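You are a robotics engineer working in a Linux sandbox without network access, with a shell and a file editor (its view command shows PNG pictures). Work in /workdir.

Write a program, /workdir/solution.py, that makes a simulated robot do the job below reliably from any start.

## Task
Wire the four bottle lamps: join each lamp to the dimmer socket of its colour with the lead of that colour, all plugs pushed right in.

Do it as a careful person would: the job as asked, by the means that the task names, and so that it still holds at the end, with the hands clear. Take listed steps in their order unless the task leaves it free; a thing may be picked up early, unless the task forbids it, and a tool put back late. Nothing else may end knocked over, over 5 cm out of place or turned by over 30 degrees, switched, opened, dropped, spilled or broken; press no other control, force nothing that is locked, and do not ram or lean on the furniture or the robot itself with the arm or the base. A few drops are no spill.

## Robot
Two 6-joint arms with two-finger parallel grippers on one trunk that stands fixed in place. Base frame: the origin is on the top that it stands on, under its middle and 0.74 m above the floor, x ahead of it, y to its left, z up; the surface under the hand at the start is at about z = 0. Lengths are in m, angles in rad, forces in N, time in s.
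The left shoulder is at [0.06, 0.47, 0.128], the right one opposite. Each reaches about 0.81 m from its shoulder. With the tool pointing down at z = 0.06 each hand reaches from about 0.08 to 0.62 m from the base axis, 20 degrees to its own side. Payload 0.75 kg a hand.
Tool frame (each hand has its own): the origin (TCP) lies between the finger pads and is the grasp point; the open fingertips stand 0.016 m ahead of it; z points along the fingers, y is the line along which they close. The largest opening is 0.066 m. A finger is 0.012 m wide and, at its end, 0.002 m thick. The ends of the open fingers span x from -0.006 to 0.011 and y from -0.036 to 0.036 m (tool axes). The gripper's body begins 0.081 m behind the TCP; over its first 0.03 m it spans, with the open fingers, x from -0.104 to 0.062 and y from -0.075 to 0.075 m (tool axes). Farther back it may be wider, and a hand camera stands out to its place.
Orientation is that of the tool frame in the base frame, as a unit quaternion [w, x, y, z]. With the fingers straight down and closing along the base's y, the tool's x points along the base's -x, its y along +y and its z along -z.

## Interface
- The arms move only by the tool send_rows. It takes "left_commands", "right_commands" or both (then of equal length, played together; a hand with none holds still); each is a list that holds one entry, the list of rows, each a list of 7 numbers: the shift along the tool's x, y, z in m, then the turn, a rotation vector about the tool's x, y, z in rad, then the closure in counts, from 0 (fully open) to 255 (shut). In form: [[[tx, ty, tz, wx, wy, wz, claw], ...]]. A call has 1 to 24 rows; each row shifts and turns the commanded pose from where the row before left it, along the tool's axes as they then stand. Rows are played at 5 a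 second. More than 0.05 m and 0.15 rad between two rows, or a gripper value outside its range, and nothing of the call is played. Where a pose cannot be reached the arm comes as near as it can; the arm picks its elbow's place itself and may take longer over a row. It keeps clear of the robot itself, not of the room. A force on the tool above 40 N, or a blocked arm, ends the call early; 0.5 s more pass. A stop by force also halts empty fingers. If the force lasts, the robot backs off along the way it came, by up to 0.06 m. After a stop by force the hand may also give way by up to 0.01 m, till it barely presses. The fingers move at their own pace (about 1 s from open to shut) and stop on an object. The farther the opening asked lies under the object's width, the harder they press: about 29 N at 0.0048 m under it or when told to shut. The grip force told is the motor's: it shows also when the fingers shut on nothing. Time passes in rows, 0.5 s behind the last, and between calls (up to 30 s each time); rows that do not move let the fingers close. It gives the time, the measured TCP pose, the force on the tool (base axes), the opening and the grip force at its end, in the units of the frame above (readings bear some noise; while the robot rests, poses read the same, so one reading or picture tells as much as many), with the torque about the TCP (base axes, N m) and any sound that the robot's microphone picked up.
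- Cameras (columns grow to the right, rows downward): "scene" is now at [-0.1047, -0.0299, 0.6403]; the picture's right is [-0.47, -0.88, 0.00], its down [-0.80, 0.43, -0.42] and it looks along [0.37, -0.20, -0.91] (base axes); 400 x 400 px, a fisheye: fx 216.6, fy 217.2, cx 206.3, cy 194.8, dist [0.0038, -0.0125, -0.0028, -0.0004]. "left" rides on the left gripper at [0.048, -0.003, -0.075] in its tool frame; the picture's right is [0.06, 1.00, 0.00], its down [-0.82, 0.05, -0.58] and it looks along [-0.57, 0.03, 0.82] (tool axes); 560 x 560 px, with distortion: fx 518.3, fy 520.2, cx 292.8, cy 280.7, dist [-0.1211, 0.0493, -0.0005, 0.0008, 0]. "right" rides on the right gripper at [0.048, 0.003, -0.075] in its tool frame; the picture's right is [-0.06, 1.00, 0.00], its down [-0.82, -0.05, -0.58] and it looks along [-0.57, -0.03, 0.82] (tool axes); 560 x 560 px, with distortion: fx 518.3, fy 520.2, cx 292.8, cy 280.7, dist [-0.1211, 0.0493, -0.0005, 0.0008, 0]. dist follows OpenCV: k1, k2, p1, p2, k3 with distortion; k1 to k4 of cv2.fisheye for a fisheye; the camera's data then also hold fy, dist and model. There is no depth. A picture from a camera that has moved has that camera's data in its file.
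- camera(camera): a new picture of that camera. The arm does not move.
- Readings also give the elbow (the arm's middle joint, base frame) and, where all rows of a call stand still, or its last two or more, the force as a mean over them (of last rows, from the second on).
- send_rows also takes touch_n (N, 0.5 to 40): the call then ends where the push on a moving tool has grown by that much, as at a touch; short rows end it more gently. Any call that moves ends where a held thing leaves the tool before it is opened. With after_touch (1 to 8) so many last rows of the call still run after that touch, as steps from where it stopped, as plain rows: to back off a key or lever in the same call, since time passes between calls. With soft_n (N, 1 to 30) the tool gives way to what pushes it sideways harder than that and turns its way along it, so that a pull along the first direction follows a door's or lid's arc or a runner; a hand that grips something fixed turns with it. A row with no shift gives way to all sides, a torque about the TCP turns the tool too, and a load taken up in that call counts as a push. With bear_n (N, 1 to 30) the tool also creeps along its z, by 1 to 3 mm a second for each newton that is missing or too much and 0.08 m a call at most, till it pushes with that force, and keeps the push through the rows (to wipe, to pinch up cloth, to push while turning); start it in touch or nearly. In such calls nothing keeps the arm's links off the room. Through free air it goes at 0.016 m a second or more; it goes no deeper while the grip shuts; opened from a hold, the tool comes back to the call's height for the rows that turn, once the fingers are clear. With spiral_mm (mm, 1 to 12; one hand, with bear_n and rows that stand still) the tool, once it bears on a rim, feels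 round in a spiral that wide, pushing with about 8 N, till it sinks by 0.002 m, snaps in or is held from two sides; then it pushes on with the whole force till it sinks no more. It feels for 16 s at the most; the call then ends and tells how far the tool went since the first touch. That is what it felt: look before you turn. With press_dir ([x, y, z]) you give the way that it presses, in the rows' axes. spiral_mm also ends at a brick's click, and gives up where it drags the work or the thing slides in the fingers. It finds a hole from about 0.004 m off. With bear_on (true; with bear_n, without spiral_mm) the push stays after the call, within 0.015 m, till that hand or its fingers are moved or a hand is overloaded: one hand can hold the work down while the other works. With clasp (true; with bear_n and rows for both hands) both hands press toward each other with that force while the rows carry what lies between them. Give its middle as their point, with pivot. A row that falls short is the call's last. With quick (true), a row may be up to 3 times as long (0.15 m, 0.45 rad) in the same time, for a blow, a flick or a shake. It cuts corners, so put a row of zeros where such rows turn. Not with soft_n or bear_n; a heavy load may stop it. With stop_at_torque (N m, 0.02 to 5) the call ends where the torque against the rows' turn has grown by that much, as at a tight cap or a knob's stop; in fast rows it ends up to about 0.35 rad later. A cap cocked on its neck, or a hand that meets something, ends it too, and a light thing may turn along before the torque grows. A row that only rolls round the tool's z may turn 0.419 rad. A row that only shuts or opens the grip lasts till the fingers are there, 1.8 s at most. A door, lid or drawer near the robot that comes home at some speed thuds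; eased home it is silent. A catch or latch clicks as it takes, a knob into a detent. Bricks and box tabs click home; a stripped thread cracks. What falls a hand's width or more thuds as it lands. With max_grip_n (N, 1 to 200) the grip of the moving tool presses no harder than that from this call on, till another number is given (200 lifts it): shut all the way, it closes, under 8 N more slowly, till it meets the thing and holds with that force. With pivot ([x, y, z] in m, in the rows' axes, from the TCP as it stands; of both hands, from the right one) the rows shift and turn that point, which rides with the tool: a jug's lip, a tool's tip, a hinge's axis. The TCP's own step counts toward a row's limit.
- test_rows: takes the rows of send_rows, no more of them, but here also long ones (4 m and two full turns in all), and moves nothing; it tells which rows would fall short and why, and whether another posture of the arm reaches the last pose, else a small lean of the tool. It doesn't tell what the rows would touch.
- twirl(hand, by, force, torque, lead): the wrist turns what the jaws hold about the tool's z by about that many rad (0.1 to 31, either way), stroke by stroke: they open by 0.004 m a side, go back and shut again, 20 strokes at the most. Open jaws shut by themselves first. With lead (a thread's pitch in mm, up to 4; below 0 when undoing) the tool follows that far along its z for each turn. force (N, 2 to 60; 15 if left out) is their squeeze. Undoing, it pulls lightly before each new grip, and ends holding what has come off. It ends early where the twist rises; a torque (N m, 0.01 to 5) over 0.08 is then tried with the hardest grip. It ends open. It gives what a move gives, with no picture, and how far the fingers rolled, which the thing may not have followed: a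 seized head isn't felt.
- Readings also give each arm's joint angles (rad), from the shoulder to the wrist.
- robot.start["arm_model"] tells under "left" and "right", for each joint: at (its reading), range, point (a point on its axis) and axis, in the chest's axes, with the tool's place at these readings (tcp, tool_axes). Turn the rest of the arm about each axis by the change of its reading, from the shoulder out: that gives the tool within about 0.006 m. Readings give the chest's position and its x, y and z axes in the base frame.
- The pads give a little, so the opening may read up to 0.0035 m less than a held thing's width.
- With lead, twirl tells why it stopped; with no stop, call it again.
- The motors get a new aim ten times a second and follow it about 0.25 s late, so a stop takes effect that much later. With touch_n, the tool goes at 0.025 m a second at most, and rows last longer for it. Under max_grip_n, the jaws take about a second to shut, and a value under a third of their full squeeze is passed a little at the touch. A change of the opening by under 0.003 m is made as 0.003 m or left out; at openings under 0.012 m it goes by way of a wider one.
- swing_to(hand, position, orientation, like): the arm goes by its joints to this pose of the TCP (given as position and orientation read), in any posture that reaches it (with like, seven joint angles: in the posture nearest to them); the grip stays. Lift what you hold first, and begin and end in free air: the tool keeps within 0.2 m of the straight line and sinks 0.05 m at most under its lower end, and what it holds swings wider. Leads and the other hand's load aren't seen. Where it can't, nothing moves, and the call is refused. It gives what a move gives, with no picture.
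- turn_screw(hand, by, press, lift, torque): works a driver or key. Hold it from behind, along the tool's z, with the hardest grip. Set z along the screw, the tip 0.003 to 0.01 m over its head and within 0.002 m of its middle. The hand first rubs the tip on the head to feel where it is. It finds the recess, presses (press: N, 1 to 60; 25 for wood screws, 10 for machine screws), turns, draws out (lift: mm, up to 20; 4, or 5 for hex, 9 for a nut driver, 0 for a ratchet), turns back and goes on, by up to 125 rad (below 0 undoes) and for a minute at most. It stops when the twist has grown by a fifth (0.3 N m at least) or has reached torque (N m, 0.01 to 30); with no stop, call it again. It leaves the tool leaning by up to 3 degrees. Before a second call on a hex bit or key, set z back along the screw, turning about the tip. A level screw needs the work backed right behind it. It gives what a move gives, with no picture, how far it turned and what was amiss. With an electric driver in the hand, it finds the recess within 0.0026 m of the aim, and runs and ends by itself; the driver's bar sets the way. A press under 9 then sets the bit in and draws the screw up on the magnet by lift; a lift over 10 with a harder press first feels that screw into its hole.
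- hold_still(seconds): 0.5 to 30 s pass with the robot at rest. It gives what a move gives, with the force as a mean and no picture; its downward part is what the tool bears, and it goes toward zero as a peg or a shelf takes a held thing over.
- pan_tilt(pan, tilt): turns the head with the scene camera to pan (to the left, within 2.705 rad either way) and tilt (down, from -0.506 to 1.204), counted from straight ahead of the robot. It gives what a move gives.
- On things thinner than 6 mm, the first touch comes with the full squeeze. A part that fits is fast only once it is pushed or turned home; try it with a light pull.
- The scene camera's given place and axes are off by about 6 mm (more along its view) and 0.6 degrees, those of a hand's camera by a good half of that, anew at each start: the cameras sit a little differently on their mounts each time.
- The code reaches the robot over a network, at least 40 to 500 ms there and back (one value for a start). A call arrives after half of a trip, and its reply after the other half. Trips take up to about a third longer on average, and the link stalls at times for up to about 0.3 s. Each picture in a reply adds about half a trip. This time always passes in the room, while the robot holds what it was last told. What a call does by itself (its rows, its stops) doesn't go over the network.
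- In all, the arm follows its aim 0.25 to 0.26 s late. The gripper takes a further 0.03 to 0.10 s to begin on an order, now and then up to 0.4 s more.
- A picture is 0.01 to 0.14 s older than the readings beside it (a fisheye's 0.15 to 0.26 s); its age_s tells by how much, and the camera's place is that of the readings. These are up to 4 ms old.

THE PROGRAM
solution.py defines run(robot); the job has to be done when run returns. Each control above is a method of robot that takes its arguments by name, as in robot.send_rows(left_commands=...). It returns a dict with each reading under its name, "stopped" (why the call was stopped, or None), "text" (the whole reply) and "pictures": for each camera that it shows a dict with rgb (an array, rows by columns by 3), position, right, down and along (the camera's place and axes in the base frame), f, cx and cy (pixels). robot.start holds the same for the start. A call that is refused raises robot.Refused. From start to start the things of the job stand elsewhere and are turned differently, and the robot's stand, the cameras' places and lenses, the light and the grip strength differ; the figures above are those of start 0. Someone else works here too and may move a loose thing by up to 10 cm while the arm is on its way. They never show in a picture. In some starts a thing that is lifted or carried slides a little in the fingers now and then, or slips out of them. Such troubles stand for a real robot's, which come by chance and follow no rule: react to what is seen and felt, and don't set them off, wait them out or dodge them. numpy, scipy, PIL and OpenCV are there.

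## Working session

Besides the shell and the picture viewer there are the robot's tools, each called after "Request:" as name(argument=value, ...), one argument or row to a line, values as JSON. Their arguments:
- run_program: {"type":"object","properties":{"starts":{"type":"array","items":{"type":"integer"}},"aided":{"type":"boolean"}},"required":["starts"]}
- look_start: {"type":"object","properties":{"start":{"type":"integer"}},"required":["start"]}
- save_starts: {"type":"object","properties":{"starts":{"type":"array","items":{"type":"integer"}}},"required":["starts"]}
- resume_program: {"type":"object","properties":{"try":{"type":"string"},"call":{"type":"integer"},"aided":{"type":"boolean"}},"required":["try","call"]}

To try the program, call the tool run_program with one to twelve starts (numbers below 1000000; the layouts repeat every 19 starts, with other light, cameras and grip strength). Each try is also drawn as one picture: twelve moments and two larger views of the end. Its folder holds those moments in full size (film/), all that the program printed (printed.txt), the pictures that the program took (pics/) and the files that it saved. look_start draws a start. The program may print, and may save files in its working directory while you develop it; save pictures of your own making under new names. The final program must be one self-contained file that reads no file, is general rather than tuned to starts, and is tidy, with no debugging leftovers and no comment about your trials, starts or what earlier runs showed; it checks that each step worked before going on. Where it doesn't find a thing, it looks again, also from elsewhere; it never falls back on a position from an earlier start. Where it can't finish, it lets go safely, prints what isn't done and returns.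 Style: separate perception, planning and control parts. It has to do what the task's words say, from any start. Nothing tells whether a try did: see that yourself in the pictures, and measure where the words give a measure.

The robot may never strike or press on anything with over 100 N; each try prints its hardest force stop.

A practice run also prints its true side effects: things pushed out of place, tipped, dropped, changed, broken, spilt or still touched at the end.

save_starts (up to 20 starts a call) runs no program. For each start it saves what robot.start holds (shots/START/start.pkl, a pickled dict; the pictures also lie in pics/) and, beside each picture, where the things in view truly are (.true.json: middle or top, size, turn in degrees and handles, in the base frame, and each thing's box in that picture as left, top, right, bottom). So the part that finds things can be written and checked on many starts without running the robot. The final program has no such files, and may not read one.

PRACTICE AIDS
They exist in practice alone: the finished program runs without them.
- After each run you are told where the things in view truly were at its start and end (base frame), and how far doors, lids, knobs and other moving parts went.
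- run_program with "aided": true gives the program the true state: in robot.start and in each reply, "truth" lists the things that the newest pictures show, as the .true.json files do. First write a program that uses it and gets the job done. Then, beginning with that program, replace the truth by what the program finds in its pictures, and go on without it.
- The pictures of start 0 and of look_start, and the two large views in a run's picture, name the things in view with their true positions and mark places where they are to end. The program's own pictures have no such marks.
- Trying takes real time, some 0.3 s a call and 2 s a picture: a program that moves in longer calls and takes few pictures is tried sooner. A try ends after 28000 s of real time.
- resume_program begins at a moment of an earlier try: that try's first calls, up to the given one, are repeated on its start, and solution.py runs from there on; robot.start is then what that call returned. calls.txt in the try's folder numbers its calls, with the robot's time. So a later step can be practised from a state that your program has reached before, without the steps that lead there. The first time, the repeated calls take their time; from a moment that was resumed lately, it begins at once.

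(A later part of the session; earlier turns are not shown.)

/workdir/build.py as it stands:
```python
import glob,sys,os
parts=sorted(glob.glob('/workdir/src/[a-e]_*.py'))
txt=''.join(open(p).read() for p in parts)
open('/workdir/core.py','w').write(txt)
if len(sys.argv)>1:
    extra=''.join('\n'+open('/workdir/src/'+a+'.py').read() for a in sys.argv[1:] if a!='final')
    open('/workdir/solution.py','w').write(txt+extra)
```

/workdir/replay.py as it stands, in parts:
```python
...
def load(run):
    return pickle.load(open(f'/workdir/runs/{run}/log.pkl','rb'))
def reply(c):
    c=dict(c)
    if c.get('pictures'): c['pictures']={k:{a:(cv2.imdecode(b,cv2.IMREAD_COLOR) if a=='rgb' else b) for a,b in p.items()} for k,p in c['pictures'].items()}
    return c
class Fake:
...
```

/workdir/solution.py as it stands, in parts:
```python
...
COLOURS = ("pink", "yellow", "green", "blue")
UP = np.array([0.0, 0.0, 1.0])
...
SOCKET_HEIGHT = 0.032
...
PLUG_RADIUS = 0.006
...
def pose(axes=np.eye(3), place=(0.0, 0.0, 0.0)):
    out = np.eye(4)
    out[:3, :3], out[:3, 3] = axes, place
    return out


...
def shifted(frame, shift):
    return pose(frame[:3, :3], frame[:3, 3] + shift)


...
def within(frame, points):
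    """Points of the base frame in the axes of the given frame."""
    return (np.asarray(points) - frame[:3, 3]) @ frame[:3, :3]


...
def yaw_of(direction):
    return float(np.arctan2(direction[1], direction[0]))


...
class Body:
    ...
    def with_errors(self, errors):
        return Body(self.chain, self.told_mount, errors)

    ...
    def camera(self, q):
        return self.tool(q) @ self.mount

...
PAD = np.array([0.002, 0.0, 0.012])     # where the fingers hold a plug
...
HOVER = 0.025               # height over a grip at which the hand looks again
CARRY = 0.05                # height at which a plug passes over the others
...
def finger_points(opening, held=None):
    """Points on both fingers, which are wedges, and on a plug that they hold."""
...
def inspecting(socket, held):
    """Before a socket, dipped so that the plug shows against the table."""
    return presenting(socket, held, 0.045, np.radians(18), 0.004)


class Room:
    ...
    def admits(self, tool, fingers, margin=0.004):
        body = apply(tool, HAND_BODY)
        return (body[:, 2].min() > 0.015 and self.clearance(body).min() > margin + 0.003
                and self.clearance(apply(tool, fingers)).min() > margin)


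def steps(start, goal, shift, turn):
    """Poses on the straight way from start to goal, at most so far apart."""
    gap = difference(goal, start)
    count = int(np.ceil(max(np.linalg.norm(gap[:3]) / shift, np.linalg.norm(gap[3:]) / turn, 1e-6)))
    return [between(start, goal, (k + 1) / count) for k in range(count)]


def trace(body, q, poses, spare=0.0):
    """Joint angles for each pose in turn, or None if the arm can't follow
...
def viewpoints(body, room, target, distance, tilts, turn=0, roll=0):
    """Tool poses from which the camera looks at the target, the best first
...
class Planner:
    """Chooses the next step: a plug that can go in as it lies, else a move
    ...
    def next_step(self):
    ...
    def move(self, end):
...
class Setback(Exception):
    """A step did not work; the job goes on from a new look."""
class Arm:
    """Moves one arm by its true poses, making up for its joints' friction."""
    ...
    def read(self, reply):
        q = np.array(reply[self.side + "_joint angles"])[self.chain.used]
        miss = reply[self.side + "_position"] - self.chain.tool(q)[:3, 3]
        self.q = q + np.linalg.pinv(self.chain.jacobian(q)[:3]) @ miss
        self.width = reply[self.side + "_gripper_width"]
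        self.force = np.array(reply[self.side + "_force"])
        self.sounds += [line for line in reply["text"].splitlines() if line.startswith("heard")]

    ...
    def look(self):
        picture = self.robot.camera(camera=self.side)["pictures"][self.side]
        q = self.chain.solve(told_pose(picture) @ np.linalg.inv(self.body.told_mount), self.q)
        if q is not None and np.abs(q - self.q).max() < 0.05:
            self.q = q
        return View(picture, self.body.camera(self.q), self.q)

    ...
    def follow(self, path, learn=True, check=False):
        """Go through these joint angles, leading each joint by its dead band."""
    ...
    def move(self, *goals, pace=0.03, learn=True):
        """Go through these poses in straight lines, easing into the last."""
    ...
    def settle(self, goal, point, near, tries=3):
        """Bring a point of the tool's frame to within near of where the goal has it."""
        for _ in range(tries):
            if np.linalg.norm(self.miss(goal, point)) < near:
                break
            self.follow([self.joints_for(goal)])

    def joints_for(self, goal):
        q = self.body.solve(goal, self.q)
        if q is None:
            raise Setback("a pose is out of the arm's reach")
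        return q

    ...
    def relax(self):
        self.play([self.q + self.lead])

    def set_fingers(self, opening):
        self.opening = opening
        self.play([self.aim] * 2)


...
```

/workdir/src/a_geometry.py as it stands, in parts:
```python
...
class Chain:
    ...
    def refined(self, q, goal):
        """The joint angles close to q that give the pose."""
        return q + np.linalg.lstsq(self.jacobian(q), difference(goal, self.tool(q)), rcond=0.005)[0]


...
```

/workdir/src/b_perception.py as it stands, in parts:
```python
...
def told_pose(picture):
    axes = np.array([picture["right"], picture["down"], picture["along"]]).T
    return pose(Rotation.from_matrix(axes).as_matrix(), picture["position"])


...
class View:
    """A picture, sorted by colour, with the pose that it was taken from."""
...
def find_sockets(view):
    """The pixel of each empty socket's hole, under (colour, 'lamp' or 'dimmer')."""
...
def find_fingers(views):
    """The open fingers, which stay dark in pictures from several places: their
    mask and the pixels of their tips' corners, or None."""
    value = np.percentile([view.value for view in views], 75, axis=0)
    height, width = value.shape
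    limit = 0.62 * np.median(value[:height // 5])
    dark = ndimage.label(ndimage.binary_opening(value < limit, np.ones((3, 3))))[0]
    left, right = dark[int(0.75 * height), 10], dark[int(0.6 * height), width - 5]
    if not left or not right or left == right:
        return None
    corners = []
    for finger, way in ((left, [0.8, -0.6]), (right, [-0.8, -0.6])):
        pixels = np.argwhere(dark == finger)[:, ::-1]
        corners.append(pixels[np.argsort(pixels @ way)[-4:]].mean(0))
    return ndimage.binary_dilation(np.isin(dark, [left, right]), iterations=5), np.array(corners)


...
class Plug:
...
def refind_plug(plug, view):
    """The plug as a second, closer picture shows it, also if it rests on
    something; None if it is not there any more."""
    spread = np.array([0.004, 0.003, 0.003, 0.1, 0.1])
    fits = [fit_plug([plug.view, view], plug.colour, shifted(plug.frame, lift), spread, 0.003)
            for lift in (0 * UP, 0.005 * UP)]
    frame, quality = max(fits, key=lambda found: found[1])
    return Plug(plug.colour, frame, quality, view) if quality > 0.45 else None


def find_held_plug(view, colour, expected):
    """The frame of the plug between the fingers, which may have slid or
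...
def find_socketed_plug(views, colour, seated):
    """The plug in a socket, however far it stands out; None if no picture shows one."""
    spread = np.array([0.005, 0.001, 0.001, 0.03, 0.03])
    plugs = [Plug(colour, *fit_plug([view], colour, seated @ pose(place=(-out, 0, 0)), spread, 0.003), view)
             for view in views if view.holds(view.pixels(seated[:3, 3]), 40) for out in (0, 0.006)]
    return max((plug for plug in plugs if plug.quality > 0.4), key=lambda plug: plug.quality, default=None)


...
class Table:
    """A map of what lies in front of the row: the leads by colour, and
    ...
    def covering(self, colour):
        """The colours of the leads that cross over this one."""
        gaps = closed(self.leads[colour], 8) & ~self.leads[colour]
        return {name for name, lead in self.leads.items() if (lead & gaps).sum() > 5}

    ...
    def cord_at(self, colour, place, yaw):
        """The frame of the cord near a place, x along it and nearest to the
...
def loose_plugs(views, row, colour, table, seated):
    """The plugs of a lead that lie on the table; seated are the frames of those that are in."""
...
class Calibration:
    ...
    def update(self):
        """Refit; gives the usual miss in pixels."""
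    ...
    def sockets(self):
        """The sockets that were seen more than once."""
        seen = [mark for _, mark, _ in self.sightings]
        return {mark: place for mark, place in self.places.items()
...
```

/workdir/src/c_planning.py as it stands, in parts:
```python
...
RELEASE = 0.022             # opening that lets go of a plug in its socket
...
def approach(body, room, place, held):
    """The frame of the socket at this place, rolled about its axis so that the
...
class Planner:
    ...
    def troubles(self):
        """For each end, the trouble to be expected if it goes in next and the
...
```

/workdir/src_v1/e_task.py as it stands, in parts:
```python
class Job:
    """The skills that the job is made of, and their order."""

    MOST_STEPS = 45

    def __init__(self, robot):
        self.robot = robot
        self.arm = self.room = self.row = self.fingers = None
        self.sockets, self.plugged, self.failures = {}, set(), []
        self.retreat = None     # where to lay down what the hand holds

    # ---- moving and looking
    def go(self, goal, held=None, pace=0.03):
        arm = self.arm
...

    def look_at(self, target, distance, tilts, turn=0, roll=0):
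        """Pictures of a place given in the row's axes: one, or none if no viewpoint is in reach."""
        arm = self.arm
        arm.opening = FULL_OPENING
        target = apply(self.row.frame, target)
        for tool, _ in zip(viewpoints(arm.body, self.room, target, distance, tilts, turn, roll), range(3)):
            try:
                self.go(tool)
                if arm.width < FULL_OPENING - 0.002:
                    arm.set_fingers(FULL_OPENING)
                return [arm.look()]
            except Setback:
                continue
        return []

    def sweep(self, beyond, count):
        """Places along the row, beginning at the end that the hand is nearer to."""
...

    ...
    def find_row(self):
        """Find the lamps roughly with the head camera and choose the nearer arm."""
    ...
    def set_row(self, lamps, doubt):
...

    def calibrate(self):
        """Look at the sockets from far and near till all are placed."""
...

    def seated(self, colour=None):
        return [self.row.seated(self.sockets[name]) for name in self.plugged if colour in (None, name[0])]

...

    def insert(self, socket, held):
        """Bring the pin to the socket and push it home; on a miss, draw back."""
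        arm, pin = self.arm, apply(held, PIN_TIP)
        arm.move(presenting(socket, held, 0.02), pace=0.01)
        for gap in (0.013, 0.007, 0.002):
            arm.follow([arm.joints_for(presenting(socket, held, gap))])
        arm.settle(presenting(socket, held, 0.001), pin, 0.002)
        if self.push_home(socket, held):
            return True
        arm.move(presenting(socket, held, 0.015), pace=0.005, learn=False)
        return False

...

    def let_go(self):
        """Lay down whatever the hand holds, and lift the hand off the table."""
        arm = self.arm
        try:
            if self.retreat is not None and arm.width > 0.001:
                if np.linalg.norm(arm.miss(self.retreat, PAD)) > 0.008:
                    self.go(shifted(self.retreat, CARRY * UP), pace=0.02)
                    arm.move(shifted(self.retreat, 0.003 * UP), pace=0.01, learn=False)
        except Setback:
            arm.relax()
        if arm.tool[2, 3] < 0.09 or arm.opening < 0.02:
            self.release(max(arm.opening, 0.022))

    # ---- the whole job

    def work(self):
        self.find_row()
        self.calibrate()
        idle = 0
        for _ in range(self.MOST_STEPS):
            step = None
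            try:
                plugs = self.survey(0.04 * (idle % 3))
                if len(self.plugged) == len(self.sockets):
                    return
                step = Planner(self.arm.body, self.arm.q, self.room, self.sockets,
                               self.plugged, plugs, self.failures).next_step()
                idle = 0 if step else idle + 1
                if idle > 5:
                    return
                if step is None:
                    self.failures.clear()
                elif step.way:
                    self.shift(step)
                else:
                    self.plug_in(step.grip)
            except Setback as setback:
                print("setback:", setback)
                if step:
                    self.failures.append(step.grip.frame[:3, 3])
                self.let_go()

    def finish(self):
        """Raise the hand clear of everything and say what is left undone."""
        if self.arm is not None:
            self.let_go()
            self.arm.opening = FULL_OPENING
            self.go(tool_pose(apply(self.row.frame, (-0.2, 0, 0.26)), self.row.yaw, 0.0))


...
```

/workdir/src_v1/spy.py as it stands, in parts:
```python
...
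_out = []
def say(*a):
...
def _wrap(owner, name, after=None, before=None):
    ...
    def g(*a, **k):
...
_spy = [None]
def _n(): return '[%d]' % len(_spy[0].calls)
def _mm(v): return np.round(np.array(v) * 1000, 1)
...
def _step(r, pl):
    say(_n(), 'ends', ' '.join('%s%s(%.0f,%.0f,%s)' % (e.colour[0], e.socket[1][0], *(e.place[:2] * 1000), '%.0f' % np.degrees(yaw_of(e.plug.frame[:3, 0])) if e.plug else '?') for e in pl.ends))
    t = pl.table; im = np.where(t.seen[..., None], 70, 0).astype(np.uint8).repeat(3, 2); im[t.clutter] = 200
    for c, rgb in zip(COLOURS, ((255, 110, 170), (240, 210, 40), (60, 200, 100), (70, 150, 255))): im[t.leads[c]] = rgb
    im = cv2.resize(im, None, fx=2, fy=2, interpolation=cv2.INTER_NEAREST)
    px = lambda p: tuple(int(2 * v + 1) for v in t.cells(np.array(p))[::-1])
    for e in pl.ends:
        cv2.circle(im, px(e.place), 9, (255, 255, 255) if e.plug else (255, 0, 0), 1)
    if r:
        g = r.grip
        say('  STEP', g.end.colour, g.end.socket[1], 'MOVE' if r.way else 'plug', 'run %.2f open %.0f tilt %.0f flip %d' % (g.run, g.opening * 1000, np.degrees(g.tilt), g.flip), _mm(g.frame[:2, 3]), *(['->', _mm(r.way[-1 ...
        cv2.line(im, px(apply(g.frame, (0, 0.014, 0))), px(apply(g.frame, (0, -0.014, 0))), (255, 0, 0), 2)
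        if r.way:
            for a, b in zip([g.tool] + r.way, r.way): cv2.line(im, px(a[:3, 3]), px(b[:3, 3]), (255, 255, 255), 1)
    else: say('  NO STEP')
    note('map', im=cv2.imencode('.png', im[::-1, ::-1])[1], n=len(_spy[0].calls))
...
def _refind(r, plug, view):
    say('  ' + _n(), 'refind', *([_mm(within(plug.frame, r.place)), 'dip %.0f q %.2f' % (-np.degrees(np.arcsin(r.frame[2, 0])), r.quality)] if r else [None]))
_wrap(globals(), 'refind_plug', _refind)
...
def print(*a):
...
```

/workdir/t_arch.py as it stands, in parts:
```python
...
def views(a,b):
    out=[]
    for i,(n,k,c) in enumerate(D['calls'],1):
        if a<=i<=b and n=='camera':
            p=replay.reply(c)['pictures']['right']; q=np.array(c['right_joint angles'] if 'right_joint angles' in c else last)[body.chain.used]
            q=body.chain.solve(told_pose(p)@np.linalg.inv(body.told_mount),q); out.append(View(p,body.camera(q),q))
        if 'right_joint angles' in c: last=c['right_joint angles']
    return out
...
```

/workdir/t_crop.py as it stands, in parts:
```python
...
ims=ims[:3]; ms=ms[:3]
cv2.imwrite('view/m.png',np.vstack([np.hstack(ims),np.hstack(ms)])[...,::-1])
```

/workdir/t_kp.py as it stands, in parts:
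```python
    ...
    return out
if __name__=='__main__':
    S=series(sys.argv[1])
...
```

```bash
cd /workdir && python3 - <<'EOF'
p='src/e_task.py'; s=open(p).read()
s=s.replace("self.sockets, self.plugged, self.failures = {}, set(), []","self.sockets, self.plugged, self.tried = {}, set(), []")
s=s.replace("for tool, _ in zip(viewpoints(arm.body, self.room, target, distance, tilts, turn, roll), range(3)):","for tool in islice(viewpoints(arm.body, self.room, target, distance, tilts, turn, roll), 3):")
a=s.index('    def seated(self, colour=None):')
b=s.index('    def insert(self, socket, held):')
s=s[:a]+'''    def check_sockets(self, views):
        """Keep as plugged only what still looks so; gives the plugs that stand
        in a socket but are not known to be right in."""
        empty = {name for view in views for name in find_sockets(view)}
        stuck = {}
        for name, place in self.sockets.items():
            seated = self.row.seated(place)
            plug = find_socketed_plug(views, name[0], seated)
            loose = within(seated, plug.place)[0] < -0.004 if plug else name in empty
            if loose:
                self.plugged.discard(name)
            if plug and name not in self.plugged:
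                stuck[name] = plug
        return stuck

    def survey(self, back=0.0):
        """Look over the table and the sockets; back looks nearer to the robot."""
        views = [view for y in self.sweep(0.07, 6)
                 for view in self.look_at((-0.125 - back, y, 0), 0.34, (-12, 0, 12, 24))]
        if not views:
            raise Setback("the table is not to be seen")
        stuck = self.check_sockets(views)
        seated = {colour: [self.row.seated(place) for name, place in self.sockets.items()
                           if name[0] == colour and name in {*self.plugged, *stuck}] for colour in COLOURS}
        table = Table(views, self.row, self.fingers, seated)
        self.room.update(table, sum(seated.values(), []))
        plugs = {colour: loose_plugs(views, self.row, colour, table, seated[colour]) for colour in COLOURS}
        return Planner(self.arm.body, self.arm.q, self.room, self.sockets, self.plugged, stuck, plugs, self.tried)

    # ---- handling a lead

    def look_again(self, grip):
        """The frame of the plug or cord, as the hand that hovers over it sees it."""
        end = grip.end
        if end.stuck and not grip.run:
            return grip.frame
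        view = self.arm.look()
        if grip.run:
            table = Table([view], self.row, view.value < 0.12, dict.fromkeys(COLOURS, ()))
            frame = table.cord_at(end.colour, grip.frame[:3, 3], yaw_of(grip.frame[:3, 0]))
        else:
            frame = refind_plug(end.plug, view)
        if frame is None:
            raise Setback("the %s lead is not where it was" % end.colour)
        return frame

    def take(self, grip):
        """Close the fingers on a plug or a cord."""
        arm, colour = self.arm, grip.end.colour
        arm.opening = grip.opening
        self.go(shifted(grip.tool, CARRY * UP))
        arm.move(shifted(grip.tool, HOVER * UP), pace=0.012)
        grip.frame = self.look_again(grip)
        tool = grip.tool
        if not self.room.admits(tool, finger_points(grip.opening), 0.001):
            raise Setback("the %s lead lies too near to something" % colour)
        above = shifted(tool, 0.014 * UP)
        arm.move(above, pace=0.008)
        arm.settle(above, PAD, 0.0015)
        arm.move(tool, pace=0.006, learn=False)
        for _ in range(2):
            miss = arm.miss(tool, PAD)
            if np.linalg.norm(miss[:2]) > 0.002 or miss[2] < -0.001:
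                arm.follow([arm.joints_for(shifted(tool, 0.5 * miss * UP))], learn=False)
        self.retreat = tool
        arm.set_fingers(0.0)
        low, high = (0.001, 0.007) if grip.run else (0.008, 0.0135)
        if not low < arm.width < high:
            raise Setback("the grip on the %s lead is %.1f mm wide" % (colour, 1000 * arm.width))

    def release(self, opening):
        """Open the fingers a little and draw them off, upward in their own plane."""
        arm = self.arm
        arm.set_fingers(opening)
        self.retreat = None
        across = arm.tool[:3, 1]
        for away in (0.012, 0.0, -0.01):
            shift = CARRY * UP - away * self.row.inward
            goal = shifted(arm.tool, shift - (shift @ across) * across)
            if trace(arm.body, arm.q, steps(arm.tool, goal, 0.02, 0.1)):
                arm.move(goal, pace=0.012)
                return

    def shift(self, step):
        self.take(step.grip)
        self.arm.move(*step.way, pace=0.012, learn=False)
        self.release(step.grip.opening)

    def socket_for(self, name, held):
        socket = approach(self.arm.body, self.room, self.sockets[name], held)
        if socket is None:
            raise Setback("the %s plug sits too badly in the fingers for its %s" % name)
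        return socket

    def plug_in(self, grip):
        """Take the plug, see how it sits in the fingers, and push it into its socket."""
        arm, name = self.arm, grip.end.socket
        self.take(grip)
        held = grip.held(arm.tool)
        if grip.end.stuck:
            arm.move(shifted(arm.tool, -0.025 * self.row.inward), pace=0.005, learn=False)
            self.retreat = shifted(arm.tool, -0.03 * self.row.inward - (SOCKET_HEIGHT - PLUG_RADIUS) * UP)
        else:
            arm.move(shifted(arm.tool, CARRY * UP), pace=0.012)
        socket = self.socket_for(name, held)
        self.go(shifted(inspecting(socket, held), 0.02 * UP), held, pace=0.02)
        for aside, up in ((0, 0), (0, 0), (0, -0.003), (0, 0.003), (0.003, 0), (-0.003, 0)):
            arm.move(inspecting(socket, held), pace=0.012)
            frame = find_held_plug(arm.look(), name[0], arm.tool @ held) if arm.width > 0.008 else None
            if frame is None:
                raise Setback("the %s plug does not show between the fingers" % name[0])
            held = np.linalg.inv(arm.tool) @ frame
            socket = self.socket_for(name, held)
            if self.insert(socket @ pose(place=(0, aside, up)), held):
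                self.plugged.add(name)
                arm.relax()
                self.release(RELEASE)
                return
        raise Setback("the %s plug does not go into the %s" % name)

'''+s[b:]
a=s.index('    def let_go(self):')
b=s.index('    def finish(self):')
s=s[:a]+'''    def let_go(self):
        """Lay down whatever the hand holds, and lift the hand off the table."""
        arm = self.arm
        try:
            if self.retreat is not None and arm.width > 0.001 and np.linalg.norm(arm.miss(self.retreat, PAD)) > 0.008:
                if within(self.row.frame, arm.tool[:3, 3])[0] > -0.04:
                    arm.move(shifted(arm.tool, -0.02 * self.row.inward), pace=0.005, learn=False)
                self.go(shifted(self.retreat, CARRY * UP), pace=0.02)
                arm.move(shifted(self.retreat, 0.003 * UP), pace=0.01, learn=False)
        except Setback:
            arm.relax()
        if arm.tool[2, 3] < 0.09 or arm.opening < RELEASE:
            self.release(max(arm.opening, RELEASE))

    # ---- the whole job

    def work(self):
        self.find_row()
        self.calibrate()
        idle = 0
        for _ in range(self.MOST_STEPS):
            try:
                planner = self.survey(0.04 * (idle % 3))
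                if len(self.plugged) == len(self.sockets):
                    return
                step = planner.next_step()
                idle = 0 if step else idle + 1
                if idle > 5:
                    return
                if step is None:
                    self.tried.clear()
                    continue
                self.tried.append(step.grip.frame[:3, 3])
                if step.way:
                    self.shift(step)
                else:
                    self.plug_in(step.grip)
                    self.tried.pop()
            except Setback as setback:
                print("setback:", setback)
                self.let_go()

'''+s[b:]
s=s.replace("MOST_STEPS = 45","MOST_STEPS = 16")
open(p,'w').write(s)

p='src/b_perception.py'; s=open(p).read()
s=s.replace('''    """The plug as a second, closer picture shows it, also if it rests on
    something; None if it is not there any more."""''','''    """The plug's frame as a second, closer picture shows it, also if it rests
    on something; None if it is not there any more."""''')
s=s.replace("return Plug(plug.colour, frame, quality, view) if quality > 0.45 else None","return frame if quality > 0.45 else None")
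open(p,'w').write(s)

p='src/spy.py'; s=open(p).read()
s=s.replace("    im = cv2.resize(im, None, fx=2, fy=2, interpolation=cv2.INTER_NEAREST)\n","")
s=s.replace("int(2 * v + 1)","int(v)")
s=s.replace("'run %.2f open %.0f tilt %.0f flip %d' % (g.run, g.opening * 1000, np.degrees(g.tilt), g.flip)","'run %.2f open %.0f tilt %.0f flip %d cost %.2f turn %.0f' % (g.run, g.opening * 1000, np.degrees(g.tilt), g.flip, g.cost, np.degrees(yaw_of(g.offset[:3, 0]))), _mm(g.offset[:2, 3]), *(['STUCK'] if g.end.stuck else [])")
s=s.replace("""[_mm(within(plug.frame, r.place)), 'dip %.0f q %.2f' % (-np.degrees(np.arcsin(r.frame[2, 0])), r.quality)] if r else [None]""","""[_mm(within(plug.frame, r[:3, 3])), 'dip %.0f' % (-np.degrees(np.arcsin(r[2, 0])))] if r is not None else [None]""")
s+='''
_sock = []
_wrap(globals(), 'find_socketed_plug', lambda r, v, c, seated: _sock.append('%s:%.1f/%.2f' % (c[0], -1000 * within(seated, r.place)[0], r.quality)) if r else None)
_wrap(Job, 'check_sockets', lambda r, job, v: say(_n(), 'sockets', len(job.plugged), ' '.join(_sock), list(r)), lambda job, v: _sock.clear())
'''
open(p,'w').write(s)
EOF
python3 build.py dev spy
cat > offline.py <<'EOF'
"""offline planning on recorded surveys"""
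import replay,sys,cv2,numpy as np,pickle,time
import solution as S
from solution import *
def job_at(run,at,plugged=None):
    D=replay.load(run); fake=replay.Fake(run); job=Job(fake); job.arm=Arm(fake,'right')
    cal=[l for l in D['log'] if l['tag']=='cal'][-1]
    job.arm.body=body=job.arm.body.with_errors(cal['errors'])
    job.sockets={k:v for k,v in cal['places'].items() if k[1] in('lamp','dimmer')}
    job.set_row(np.array([v for k,v in job.sockets.items() if k[1]=='lamp']),0.0)
    V=[]; snaps=0
    cams=[i for i,(n,k,c) in enumerate(D['calls'][:at],1) if n=='camera']
    for i,(n,k,c) in enumerate(D['calls'][:at],1):
        if 'right_joint angles' in c and 'text' in c and n!='camera': job.arm.read(c)
        if n=='camera' and (i in cams[-6:] or i in cams[:10]):
            p=replay.reply(c)['pictures']['right']; q=body.chain.refined(job.arm.q,told_pose(p)@np.linalg.inv(body.told_mount)); V.append(View(p,body.camera(q),q))
    job.fingers=find_fingers(V[:10])[0]; V=V[-6:]
    it=iter(V); job.look_at=lambda *a,**k:[v for v in [next(it,None)] if v]
    class Sp: calls=D['calls'][:at]
    S._spy[0]=Sp
    if plugged is None:
        S._sock.clear(); plugged=set(job.check_sockets(V)); S._out.pop()
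    job.plugged=plugged; job.views=V
    return job
if __name__=='__main__':
    ims=[]
    for at in sys.argv[2:]:
        job=job_at(sys.argv[1],int(at)); t=time.time(); pl=job.survey(); t1=time.time(); pl.next_step()
        print('\n'.join(S._out)); S._out.clear()
        print('   trouble',{e.socket[0][0]+e.socket[1][0]:round(v,2) for e,v in pl.troubles().items()},{c:pl.table.covering(c) for c in COLOURS if pl.table.covering(c)},'t %.1f %.1f'%(t1-t,time.time()-t1))
        ims.append(cv2.resize(cv2.imdecode([l for l in S.LOG if l['tag']=='map'][-1]['im'],1)[:,90:-60],(640,240),interpolation=cv2.INTER_AREA))
    while len(ims)%3: ims.append(ims[0]*0)
    cv2.imwrite('view/m.png',np.vstack([np.hstack(ims[i:i+3]) for i in range(0,len(ims),3)])[...,::-1])
EOF
python3 offline.py 009_start0 47 93 137 181 212 272 304 586 646
```

```text
[47] sockets 0  []
[47] ends pd(300,-34,15) pl(275,59,16) yd(323,-270,15) yl(324,-147,20) gl(369,-426,3) gd(363,-330,4) bl(279,-227,-13) bd(302,-130,-10)
  STEP yellow dimmer plug run 0.00 open 26 tilt 40 flip 0 cost 0.00 turn 0 [-2.  0.] [ 322.7 -269.8]
   trouble {'pd': np.float64(2.19), 'pl': np.float64(1.09), 'yd': np.float64(0.89), 'yl': np.float64(1.64), 'gl': np.float64(0.89), 'gd': np.float64(1.34), 'bl': np.float64(2.04), 'bd': np.float64(2.21)} {'blue': {'yellow'}} t 3.5 0.3
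[47]    trouble {'pd': np.float64(2.19), 'pl': np.float64(1.09), 'yd': np.float64(0.89), 'yl': np.float64(1.64), 'gl': np.float64(0.89), 'gd': np.float64(1.34), 'bl': np.float64(2.04), 'bd': np.float64(2.21)} {'blue': {'yellow'}} t 3.5 0.3
[93] sockets 1 b:1.4/0.47 []
[93] ends pd(300,-33,16) pl(275,59,16) yd(324,-270,10) yl(326,-150,27) gl(369,-427,3) gd(363,-330,4) bd(307,-128,36)
  STEP yellow dimmer plug run 0.00 open 26 tilt 40 flip 0 cost 0.00 turn 0 [-2.  0.] [ 323.7 -269.8]
   trouble {'pd': np.float64(3.06), 'pl': np.float64(2.04), 'yd': np.float64(1.84), 'yl': np.float64(2.72), 'gl': np.float64(2.04), 'gd': np.float64(2.53), 'bd': np.float64(2.8)} {'yellow': {'blue'}, 'blue': {'yellow'}} t 3.4 0.3
[93]    trouble {'pd': np.float64(3.06), 'pl': np.float64(2.04), 'yd': np.float64(1.84), 'yl': np.float64(2.72), 'gl': np.float64(2.04), 'gd': np.float64(2.53), 'bd': np.float64(2.8)} {'yellow': {'blue'}, 'blue': {'yellow'}} t 3.4 0.3
[137] sockets 2 b:1.9/0.46 p:-0.2/0.44 []
[137] ends pl(277,48,71) yd(324,-270,11) yl(325,-149,27) gl(369,-427,3) gd(363,-330,4) bd(307,-129,36)
  STEP yellow dimmer plug run 0.00 open 26 tilt 40 flip 0 cost 0.00 turn 0 [-2.  0.] [ 323.6 -269.9]
   trouble {'pl': np.float64(2.78), 'yd': np.float64(2.64), 'yl': np.float64(3.77), 'gl': np.float64(3.24), 'gd': np.float64(3.72), 'bd': np.float64(3.26)} {'yellow': {'pink', 'blue'}, 'green': {'blue'}, 'blue': {'pink'}} t 3.7 0.2
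[137]    trouble {'pl': np.float64(2.78), 'yd': np.float64(2.64), 'yl': np.float64(3.77), 'gl': np.float64(3.24), 'gd': np.float64(3.72), 'bd': np.float64(3.26)} {'yellow': {'pink', 'blue'}, 'green': {'blue'}, 'blue': {'pink'}} t 3.7 0.2
[181] sockets 3 b:1.6/0.46 p:-0.4/0.43 p:-0.8/0.41 []
[181] ends yd(324,-270,11) yl(325,-149,27) gl(369,-427,3) gd(363,-330,3) bd(307,-128,38)
  STEP yellow dimmer plug run 0.00 open 26 tilt 40 flip 0 cost 0.00 turn 0 [-2.  0.] [ 323.8 -269.7]
   trouble {'yd': np.float64(3.12), 'yl': np.float64(4.31), 'gl': np.float64(3.62), 'gd': np.float64(4.12), 'bd': np.float64(4.04)} {'yellow': {'pink', 'blue'}, 'green': {'blue'}, 'blue': {'pink'}} t 3.6 0.2
[181]    trouble {'yd': np.float64(3.12), 'yl': np.float64(4.31), 'gl': np.float64(3.62), 'gd': np.float64(4.12), 'bd': np.float64(4.04)} {'yellow': {'pink', 'blue'}, 'green': {'blue'}, 'blue': {'pink'}} t 3.6 0.2
[212] sockets 2 b:2.3/0.47 p:-0.3/0.41 []
[212] ends pl(419,24,?) yd(323,-270,14) yl(320,-199,27) gl(369,-426,3) gd(363,-330,3) bd(321,-216,4)
  STEP yellow dimmer plug run 0.00 open 26 tilt 40 flip 0 cost 0.00 turn 0 [-2.  0.] [ 323.4 -270.1]
   trouble {'pl': np.float64(2.95), 'yd': np.float64(3.05), 'yl': np.float64(4.21), 'gl': np.float64(3.05), 'gd': np.float64(3.81), 'bd': np.float64(4.22)} {'yellow': {'blue'}, 'green': {'blue'}} t 3.5 0.2
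[212]    trouble {'pl': np.float64(2.95), 'yd': np.float64(3.05), 'yl': np.float64(4.21), 'gl': np.float64(3.05), 'gd': np.float64(3.81), 'bd': np.float64(4.22)} {'yellow': {'blue'}, 'green': {'blue'}} t 3.5 0.2
[272] sockets 3 b:1.6/0.49 p:-0.0/0.41 p:-0.4/0.41 []
[272] ends yd(329,-298,23) yl(321,-267,28) gl(369,-426,3) gd(361,-330,5) bd(311,-288,1)
  STEP yellow lamp plug run 0.00 open 24 tilt 40 flip 0 cost 0.49 turn -12 [-1.4  2.7] [ 321.5 -267.3]
   trouble {'yd': np.float64(3.54), 'yl': np.float64(3.11), 'gl': np.float64(3.5), 'gd': np.float64(4.14), 'bd': np.float64(3.0)} {'yellow': {'blue'}, 'green': {'blue'}} t 4.4 0.3
[272]    trouble {'yd': np.float64(3.54), 'yl': np.float64(3.11), 'gl': np.float64(3.5), 'gd': np.float64(4.14), 'bd': np.float64(3.0)} {'yellow': {'blue'}, 'green': {'blue'}} t 4.4 0.3
[304] sockets 3 b:1.8/0.47 p:-0.1/0.41 p:-0.4/0.41 []
[304] ends yd(328,-298,23) yl(322,-267,28) gl(345,-422,10) gd(362,-332,10) bd(311,-287,1)
  STEP green lamp plug run 0.00 open 30 tilt 40 flip 0 cost 0.10 turn 12 [-2.  0.] [ 345.4 -421.8]
   trouble {'yd': np.float64(4.24), 'yl': np.float64(4.18), 'gl': np.float64(3.57), 'gd': np.float64(4.47), 'bd': np.float64(4.17)} {'yellow': {'blue'}, 'green': {'blue'}} t 4.4 0.2
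[304]    trouble {'yd': np.float64(4.24), 'yl': np.float64(4.18), 'gl': np.float64(3.57), 'gd': np.float64(4.47), 'bd': np.float64(4.17)} {'yellow': {'blue'}, 'green': {'blue'}} t 4.4 0.2
[586] sockets 4 g:-0.2/0.43 b:1.5/0.47 p:-0.1/0.44 p:0.1/0.43 []
[586] ends yd(329,-301,44) yl(324,-265,34) gd(327,-224,49) bd(316,-285,13)
  STEP green dimmer plug run 0.00 open 26 tilt 20 flip 0 cost 0.10 turn 0 [-2.  0.] [ 326.6 -224. ]
   trouble {'yd': np.float64(4.24), 'yl': np.float64(3.38), 'gd': np.float64(3.71), 'bd': np.float64(3.38)} {'yellow': {'green', 'blue'}, 'green': {'blue'}, 'blue': {'green'}} t 3.6 0.2
[586]    trouble {'yd': np.float64(4.24), 'yl': np.float64(3.38), 'gd': np.float64(3.71), 'bd': np.float64(3.38)} {'yellow': {'green', 'blue'}, 'green': {'blue'}, 'blue': {'green'}} t 3.6 0.2
[646] sockets 3 g:-0.4/0.41 b:1.4/0.46 p:0.1/0.44 []
[646] ends pl(419,25,?) yd(329,-300,44) yl(324,-265,35) gd(323,-222,42) bd(317,-285,14)
  STEP green dimmer plug run 0.00 open 26 tilt 20 flip 0 cost 0.10 turn 0 [-2.  0.] [ 322.8 -222.3]
   trouble {'pl': np.float64(3.62), 'yd': np.float64(4.7), 'yl': np.float64(3.72), 'gd': np.float64(3.67), 'bd': np.float64(3.97)} {'yellow': {'green', 'blue'}, 'green': {'blue'}} t 3.5 0.2
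```

```bash
cd /workdir && sed -i 's/for plug in plugs if plug.quality > 0.4), key/for plug in plugs if plug.quality > 0.33), key/' src/b_perception.py && python3 build.py dev spy
```

```text
(no output)
```

Request:
run_program(
  starts=[0,1],
  aided=true,
)

```text
start 0: the program ran to its end; ended at 615 s after 535 calls; force stops 0; side effects: none; picture: runs/010_start0/film.png
truly, at the start (base frame, m): pink lead middle [0.188, -0.016, 0.003]; yellow lead middle [0.223, -0.23, 0.004]; yellow plug middle [0.322, -0.27, 0.006], turned -75.0 degrees; blue lead middle [0.189, -0.156, 0.003]; blue plug middle [0.278, -0.227, 0.006], turned -103.0 degrees; green lead middle [0.262, -0.385, 0.003]; green plug middle [0.362, -0.331, 0.006], turned -87.0 degrees; green plug middle [0.367, -0.426, 0.006], turned -87.0 degrees; sorter base middle [0.315, 0.39, 0.051], turned -90.0 degrees; coin sorter leaflet middle [0.584, 0.39, 0.133], turned -90.0 degrees; green coin tube middle [0.208, 0.498, 0.035], turned 90.0 degrees; purple coin tube middle [0.208, 0.444, 0.035], turned 90.0 degrees; pink coin tube middle [0.208, 0.39, 0.035], turned 90.0 degrees; tube holder middle [0.208, 0.39, 0.007], turned -90.0 degrees; blue coin tube middle [0.208, 0.336, 0.035], turned 90.0 degrees; yellow coin tube middle [0.208, 0.282, 0.035], turned 90.0 degrees
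truly, at the end (base frame, m): pink lead middle [0.314, -0.088, 0.02]; pink plug middle [0.406, -0.192, 0.031], turned -91.0 degrees; yellow lead middle [0.305, -0.117, 0.015]; yellow plug middle [0.407, -0.075, 0.032], turned -90.0 degrees; yellow plug middle [0.406, -0.156, 0.032], turned -90.0 degrees; blue lead middle [0.305, -0.306, 0.017]; blue plug middle [0.407, -0.264, 0.032], turned -90.0 degrees; blue plug middle [0.407, -0.345, 0.032], turned -90.0 degrees; green lead middle [0.316, -0.331, 0.016]; green plug middle [0.406, -0.228, 0.033], turned -90.0 degrees; sorter base middle [0.315, 0.39, 0.051], turned -90.0 degrees; coin sorter leaflet middle [0.584, 0.39, 0.133], turned -90.0 degrees; green coin tube middle [0.208, 0.498, 0.035], turned 90.0 degrees; purple coin tube middle [0.208, 0.444, 0.035], turned 90.0 degrees; pink coin tube middle [0.208, 0.39, 0.035], turned 90.0 degrees; tube holder middle [0.208, 0.39, 0.007], turned -90.0 degrees
setback: the yellow lead is not where it was
setback: the pink lead is not where it was
setback: the pink lead is not where it was
setback: the pink lead is not where it was
All four lamps are wired to the dimmer.

start 1: the program ran to its end; ended at 413 s after 381 calls; force stops 0; side effects: none; picture: runs/010_start1/film.png
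truly, at the start (base frame, m): pink lead middle [0.168, -0.032, 0.003]; pink plug middle [0.272, -0.08, 0.006], turned -89.0 degrees; yellow lead middle [0.275, -0.045, 0.003]; yellow plug middle [0.389, -0.043, 0.006], turned -113.0 degrees; yellow plug middle [0.35, -0.13, 0.006], turned -114.0 degrees; blue lead middle [0.215, -0.235, 0.003]; blue plug middle [0.313, -0.177, 0.006], turned -84.0 degrees; blue plug middle [0.322, -0.273, 0.006], turned -84.0 degrees; green lead middle [0.237, -0.365, 0.003]; green plug middle [0.351, -0.357, 0.006], turned -111.0 degrees; green plug middle [0.316, -0.446, 0.006], turned -111.0 degrees; sorter base middle [0.315, 0.44, 0.051], turned -90.0 degrees; coin sorter leaflet middle [0.584, 0.44, 0.133], turned -90.0 degrees; pink coin tube middle [0.208, 0.44, 0.035], turned 90.0 degrees; purple coin tube middle [0.208, 0.494, 0.035], turned 90.0 degrees; green coin tube middle [0.208, 0.548, 0.035], turned 90.0 degrees
truly, at the end (base frame, m): pink lead middle [0.315, -0.038, 0.019]; pink plug middle [0.407, -0.142, 0.032], turned -91.0 degrees; yellow lead middle [0.305, -0.063, 0.015]; yellow plug middle [0.407, -0.025, 0.031], turned -91.0 degrees; yellow plug middle [0.407, -0.106, 0.032], turned -90.0 degrees; blue lead middle [0.305, -0.256, 0.016]; blue plug middle [0.406, -0.214, 0.032], turned -91.0 degrees; blue plug middle [0.407, -0.295, 0.032], turned -90.0 degrees; green lead middle [0.314, -0.281, 0.02]; green plug middle [0.407, -0.178, 0.032], turned -90.0 degrees; sorter base middle [0.315, 0.44, 0.051], turned -90.0 degrees; coin sorter leaflet middle [0.584, 0.44, 0.133], turned -90.0 degrees; pink coin tube middle [0.208, 0.44, 0.035], turned 90.0 degrees; purple coin tube middle [0.208, 0.494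, 0.035], turned 90.0 degrees; green coin tube middle [0.208, 0.548, 0.035], turned 90.0 degrees; blue coin tube middle [0.208, 0.386, 0.035], turned 90.0 degrees
All four lamps are wired to the dimmer.
```

```bash
cd /workdir; ls runs | tail -3; for r in $(ls runs | tail -2); do echo == $r; cut -c1-200 runs/$r/trace.txt; done
```

```text
009_start0
010_start0
010_start1
== 010_start0
[29] cal [-0.   -0.43  0.44  0.4  -0.78 -4.06] [-4.2  0.5 -3.4] [ 0.01 -0.11 -0.09]
  sockets gl -0.1,-225.1 bl 0.1,-135.0 bd 0.0,-54.1 pd 0.2,18.0 yd 0.1,54.1 gd 0.1,-18.0 pl -0.1,225.1 yl 0.0,135.0
[47] sockets 0  []
[47] ends pd(300,-34,16) pl(275,59,16) yd(322,-270,15) yl(324,-147,21) gl(369,-426,3) gd(363,-331,3) bl(279,-227,-13) bd(302,-130,-11)
  STEP yellow dimmer plug run 0.00 open 26 tilt 40 flip 0 cost 0.00 turn 0 [-2.  0.] [ 322.4 -270. ]
  [51] refind [-0.6  0.4  0.9] dip 1
  [54] took w 10.6 miss [-0.   1.5  0. ]
  [60] held [ 1.9 -0.  -0.5] [-1.3 -0.7]
  [68] push OK [-0.8  0.5  0. ] -> [10.   0.4  0.2] (12, -14) [-14.2  -7.9   0.6]
[90] sockets 1 y:-0.0/0.43 []
[90] ends pd(300,-33,16) pl(275,59,16) yl(324,-150,-23) gl(369,-426,3) gd(363,-330,4) bl(279,-227,-13) bd(302,-129,-10)
  STEP green dimmer plug run 0.00 open 26 tilt 40 flip 0 cost 0.00 turn 0 [-2.  0.] [ 362.8 -330.1]
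  [94] refind [-1.   0.6  1.5] dip 1
  [97] took w 10.3 miss [ 1.  -0.8  0.4]
  [103] held [ 2.1 -0.  -1. ] [-1.7 -0.2]
  [112] push OK [-1.3 -0.1  0.2] -> [10.8  0.6  1.3] (15, -16) [-15.7  -7.   -1.8]
[134] sockets 2 y:-0.1/0.46 g:-1.2/0.43 []
[134] ends pd(300,-34,16) pl(275,59,16) yl(324,-150,-24) gl(369,-421,-34) bl(279,-227,-13) bd(302,-129,-11)
  STEP green lamp plug run 0.00 open 26 tilt 40 flip 0 cost 0.00 turn 0 [-2.  0.] [ 368.7 -420.9]
  [138] refind [-0.6 -0.3  0.8] dip 1
  [141] took w 10.8 miss [-0.4 -2.4 -0.2]
  [147] held [ 1.  -0.  -0.6] [-0.4  0.9]
  [155] push OK [-1.9  0.7  0.2] -> [10.7  0.7  0.7] (12, -25) [-24.8  -2.1   1.2]
[177] sockets 3 g:0.4/0.41 y:0.6/0.44 g:-0.3/0.44 []
[177] ends pd(300,-33,16) pl(275,59,16) yl(324,-150,-23) bl(279,-227,-13) bd(302,-129,-10)
  STEP blue lamp plug run 0.00 open 26 tilt 40 flip 0 cost 0.00 turn 0 [-2.  0.] [ 278.7 -227.1]
  [181] refind [-0.1  0.1  0.3] dip 0
  [185] took w 10.3 miss [ 0.7 -0.5 -0.6]
  [191] held [ 0.8 -0.   0. ] [-0.6  0. ]
  [203] push OK [-1.5 -0.5 -0.1] -> [17.5  0.2  0.9] (24, -27) [-26.6  -3.8  -1.4]
[225] sockets 4 g:0.1/0.41 b:-0.4/0.43 y:0.3/0.43 g:-0.7/0.43 []
[225] ends pd(300,-33,16) pl(275,58,16) yl(346,-132,22) bd(305,-122,41)
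  STEP yellow lamp plug run 0.00 open 26 tilt 40 flip 0 cost 0.00 turn 0 [-2.  0.] [ 346.5 -132.4]
  [229] refind None
[229] setback: the yellow lead is not where it was
[250] sockets 4 g:0.1/0.43 b:-0.2/0.44 y:0.3/0.44 g:-0.4/0.44 []
[250] ends pd(300,-33,16) pl(275,59,16) yl(346,-132,22) bd(305,-122,41)
  STEP blue dimmer plug run 0.00 open 26 tilt 30 flip 0 cost 0.00 turn 0 [-2.  0.] [ 305.1 -122.4]
  [254] refind [-0.4  0.4  1.3] dip 3
  [257] took w 10.6 miss [-2.6  3.1  0.9]
  [263] held [ 2.6 -0.  -1.4] [-3.8 -0.6]
  [271] push OK [-1.6 -0.5  0.3] -> [10.6  0.8  0.6] (12, -16) [-15.5  -4.6  -1.6]
[293] sockets 5 g:-0.1/0.43 b:0.4/0.46 b:0.6/0.46 y:0.8/0.44 g:-0.3/0.44 []
[293] ends pd(300,-33,16) pl(275,59,16) yl(350,-125,-1)
  STEP pink dimmer plug run 0.00 open 26 tilt 30 flip 0 cost 0.00 turn 0 [-2.  0.] [300.3 -32.7]
  [297] refind None
[297] setback: the pink lead is not where it was
[318] sockets 5 g:0.1/0.44 b:-0.4/0.44 b:-0.2/0.44 y:0.4/0.44 g:-0.2/0.43 []
[318] ends pd(300,-35,16) pl(274,57,15) yl(350,-125,-1)
  STEP yellow lamp plug run 0.00 open 26 tilt 40 flip 0 cost 0.00 turn 0 [-2.  0.] [ 350.1 -124.6]
  [322] refind [-0.5  0.2  0.9] dip 1
  [325] took w 10.3 miss [ 0.9 -0.7 -0.1]
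  [330] held [ 1.5 -0.1 -0.2] [-0.8 -0.3]
  [339] push OK [-1.6  1.3 -0.3] -> [11.   0.4  0. ] (15, -15) [-14.8  -7.5  -1.1]
[361] sockets 6 g:-0.1/0.41 b:-0.0/0.44 b:0.2/0.45 y:0.9/0.44 g:-0.3/0.44 y:0.3/0.41 []
[361] ends pd(300,-33,16) pl(275,57,15)
  STEP pink dimmer plug run 0.00 open 26 tilt 30 flip 0 cost 0.00 turn 0 [-2.  0.] [300.2 -32.9]
  [365] refind None
[365] setback: the pink lead is not where it was
[386] sockets 6 g:0.1/0.43 b:0.5/0.46 b:0.2/0.46 y:0.8/0.44 g:-0.4/0.44 y:0.4/0.41 []
[386] ends pd(300,-35,15) pl(275,59,16)
  STEP pink lamp MOVE run 0.00 open 26 tilt 15 flip 0 cost 0.00 turn 0 [-2.  0.] [274.7  58.9] -> [308.2  48.7]
  [390] refind [-0.2 -0.3  1.3] dip 3
  [393] took w 10.6 miss [0.  0.8 1.9]
[416] sockets 6 g:0.3/0.44 b:-0.4/0.43 b:0.5/0.46 y:0.8/0.44 g:-0.4/0.44 y:0.4/0.41 []
[416] ends pd(301,-36,18) pl(311,52,15)
  STEP pink lamp plug run 0.00 open 30 tilt 40 flip 0 cost 0.10 turn 12 [-2.  0.] [311.3  52. ]
  [420] refind None
[420] setback: the pink lead is not where it was
[441] sockets 6 g:-0.3/0.41 b:-0.4/0.44 b:0.3/0.46 y:0.2/0.44 g:-0.3/0.44 y:0.5/0.41 []
[441] ends pd(301,-36,18) pl(312,51,14)
  STEP pink lamp plug run 0.00 open 30 tilt 40 flip 0 cost 0.10 turn 12 [-2.  0.] [311.9  51.2]
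  [445] refind [-0.2 -0.2  0.4] dip 0
  [448] took w 10.8 miss [-0.8  0.3 -0.4]
  [454] held [ 1.3 -0.  -0.6] [-0.7 -0.9]
  [463] push OK [-1.8 -0.6  0.8] -> [12.1  0.6  0.4] (15, -20) [-19.9 -15.5   2.5]
[485] sockets 7 g:-0.1/0.43 b:-0.2/0.43 b:-0.2/0.44 y:0.7/0.44 g:-0.4/0.44 p:-0.4/0.40 y:0.2/0.41 []
[485] ends pd(327,-58,-9)
  STEP pink dimmer plug run 0.00 open 22 tilt 40 flip 0 cost 0.00 turn 0 [-2.  2.] [327.1 -57.7]
  [489] refind [0.3 0.7 0.5] dip 0
  [497] took w 10.6 miss [-0.5  0.6 -1.1]
  [503] held [ 1.8  0.  -0.3] [-0.9 -0.4]
  [511] push OK [-2.6  1.   0.7] -> [ 9.8  0.6 -0.5] (12, -14) [-13.8  -6.6   0.5]
[533] sockets 8 g:0.0/0.44 b:-0.0/0.44 b:0.3/0.44 p:2.0/0.43 y:0.5/0.44 g:-0.2/0.44 p:-0.7/0.43 y:-0.3/0.40 []
[535] All four lamps are wired to the dimmer.
cpu 73 s; sounds []
== 010_start1
[28] cal [ 0.    0.1   0.23  1.14 -0.72 -2.66] [ 0.5 -2.2  4.1] [ 0.06 -0.16 -0.09]
  sockets gl 0.1,-225.2 bl -0.1,-135.2 pd -0.1,17.9 yd -0.1,53.8 gd -0.2,-18.1 bd 0.0,-54.2 yl -0.1,135.0 pl 0.1,225.5
[43] sockets 0  []
[43] ends pd(272,-77,1) pl(270,30,6) yd(350,-127,-23) yl(389,-39,-23) gl(319,-444,-21) gd(353,-355,-21) bl(323,-270,6) bd(313,-175,6)
  STEP yellow dimmer plug run 0.00 open 26 tilt 40 flip 0 cost 0.00 turn 0 [-2.  0.] [ 350.2 -127.1]
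  [47] refind [-0.7 -0.7  0.8] dip 1
  [50] took w 10.2 miss [ 0.2 -0.8 -0.5]
  [56] held [ 1.7 -0.1 -0.3] [-1.5  0.3]
  [65] push OK [-2.4 -0.1 -0.8] -> [11.9  0.1  0.2] (15, -21) [-21.  -10.2   2.1]
[84] sockets 1 y:-1.2/0.44 []
[84] ends pd(275,-75,2) pl(269,30,6) yl(389,-39,-23) gl(318,-444,-21) gd(352,-355,-20) bl(323,-270,6) bd(313,-175,6)
  STEP yellow lamp plug run 0.00 open 26 tilt 40 flip 0 cost 0.00 turn 0 [-2.  0.] [388.7 -38.9]
  [88] refind [-0.6 -0.4  1. ] dip 1
  [94] took w 10.2 miss [-0.5  0.9 -1.2]
  [100] held [ 1.8 -0.1 -0.3] [-1.1 -0.1]
  [110] push OK [-1.4  1.  -0.2] -> [11.   0.  -0.6] (18, -23) [-22.7 -14.1   1.3]
[129] sockets 2 y:-0.1/0.47 y:0.9/0.44 []
[129] ends pd(274,-78,4) pl(269,30,6) gl(319,-444,-21) gd(353,-354,-21) bl(323,-270,6) bd(313,-175,6)
  STEP pink dimmer plug run 0.00 open 26 tilt 30 flip 0 cost 0.00 turn 0 [-2.  0.] [273.8 -78.3]
  [133] refind [-0.3  0.6  1. ] dip 1
  [136] took w 10.6 miss [ 0.6 -1.1 -0.2]
  [142] held [ 1.3 -0.2 -0.5] [-1.2  0.5]
  [151] push OK [-1.3  1.4  0.4] -> [11.4  0.1 -0. ] (15, -20) [-20.2  -9.9   0.1]
[170] sockets 3 p:-0.8/0.43 y:-1.7/0.43 y:0.6/0.44 []
[170] ends pl(274,32,54) gl(319,-444,-21) gd(353,-354,-21) bl(323,-270,6) bd(314,-175,6)
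  STEP pink lamp plug run 0.00 open 26 tilt 40 flip 0 cost 0.00 turn 0 [-2.  0.] [274.1  31.8]
  [174] refind [-0.6  0.   0.8] dip -0
  [179] took w 10.6 miss [-0.1 -0.9 -1.4]
  [185] held [ 0.6 -0.2  0.4] [-0.5  0.2]
  [198] push OK [-1.2  0.7  0.4] -> [10.9 -0.5  0.1] (21, -21) [-21.3  -9.2   2.7]
[217] sockets 4 p:-0.8/0.41 y:-1.0/0.47 y:0.8/0.44 p:0.5/0.43 []
[217] ends gl(319,-444,-21) gd(353,-354,-21) bl(323,-270,6) bd(313,-175,6)
  STEP blue lamp plug run 0.00 open 26 tilt 40 flip 0 cost 0.00 turn 0 [-2.  0.] [ 323.3 -269.8]
  [221] refind [-0.4  0.2  0.8] dip 1
  [224] took w 10.2 miss [ 0.5 -0.8 -0.6]
  [229] held [ 1.  -0.1 -0.2] [-0.9  0.2]
  [238] push OK [-2.  -0.3 -0.8] -> [12.4 -0.2  0.3] (15, -28) [-27.7  -8.    3.7]
[257] sockets 5 b:-1.0/0.44 p:0.1/0.41 y:-0.4/0.44 y:0.6/0.46 p:0.3/0.43 []
[257] ends gl(319,-444,-21) gd(353,-354,-21) bd(317,-171,24)
  STEP blue dimmer plug run 0.00 open 26 tilt 40 flip 0 cost 0.00 turn 0 [-2.  0.] [ 316.9 -171.3]
  [261] refind [-0.4  0.4  1. ] dip 1
  [264] took w 10.6 miss [ 0.4 -0.5 -0.5]
  [270] held [ 1.4 -0.1  0. ] [-1.4  0.3]
  [278] push OK [-1.9  0.5  0.2] -> [ 9.5 -0.1  0.5] (12, -14) [-13.9  -6.5   1.7]
[297] sockets 6 b:-0.8/0.44 p:-0.5/0.41 y:-0.1/0.44 b:0.2/0.49 y:0.5/0.43 p:0.1/0.41 []
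[297] ends gl(318,-445,-21) gd(353,-354,-21)
  STEP green lamp plug run 0.00 open 26 tilt 30 flip 0 cost 0.00 turn 0 [-2.  0.] [ 318.5 -444.8]
  [301] refind [0.  0.2 0.3] dip -0
  [306] took w 10.6 miss [ 0.1  1.4 -0.7]
  [312] held [ 0.7 -0.1 -0.2] [-0.7  0.2]
  [320] push OK [-1.1 -0.9  0.8] -> [11.5 -0.4  0. ] (12, -17) [-16.7   1.7  -3. ]
[338] sockets 7 g:-0.4/0.44 b:-0.7/0.46 p:-0.3/0.44 y:-0.3/0.44 b:0.6/0.49 y:0.8/0.44 p:-0.2/0.41 []
[338] ends gd(358,-351,-28)
  STEP green dimmer plug run 0.00 open 26 tilt 40 flip 0 cost 0.00 turn 0 [-2.  0.] [ 357.9 -351. ]
  [342] refind [-1.  -0.7  1. ] dip 1
  [345] took w 10.6 miss [ 0.1 -0.3 -0.1]
  [351] held [ 1.7 -0.2 -0.5] [-1.2  0.2]
  [360] push OK [-1.7  0.1  0.3] -> [11.3 -0.2  0.3] (15, -21) [-20.6 -10.1   2.1]
[379] sockets 8 g:-0.7/0.44 b:-0.8/0.43 p:-0.8/0.43 y:-0.2/0.50 g:-1.3/0.43 b:0.6/0.47 y:0.3/0.44 p:0.2/0.41 []
[381] All four lamps are wired to the dimmer.
cpu 47 s; sounds []
```

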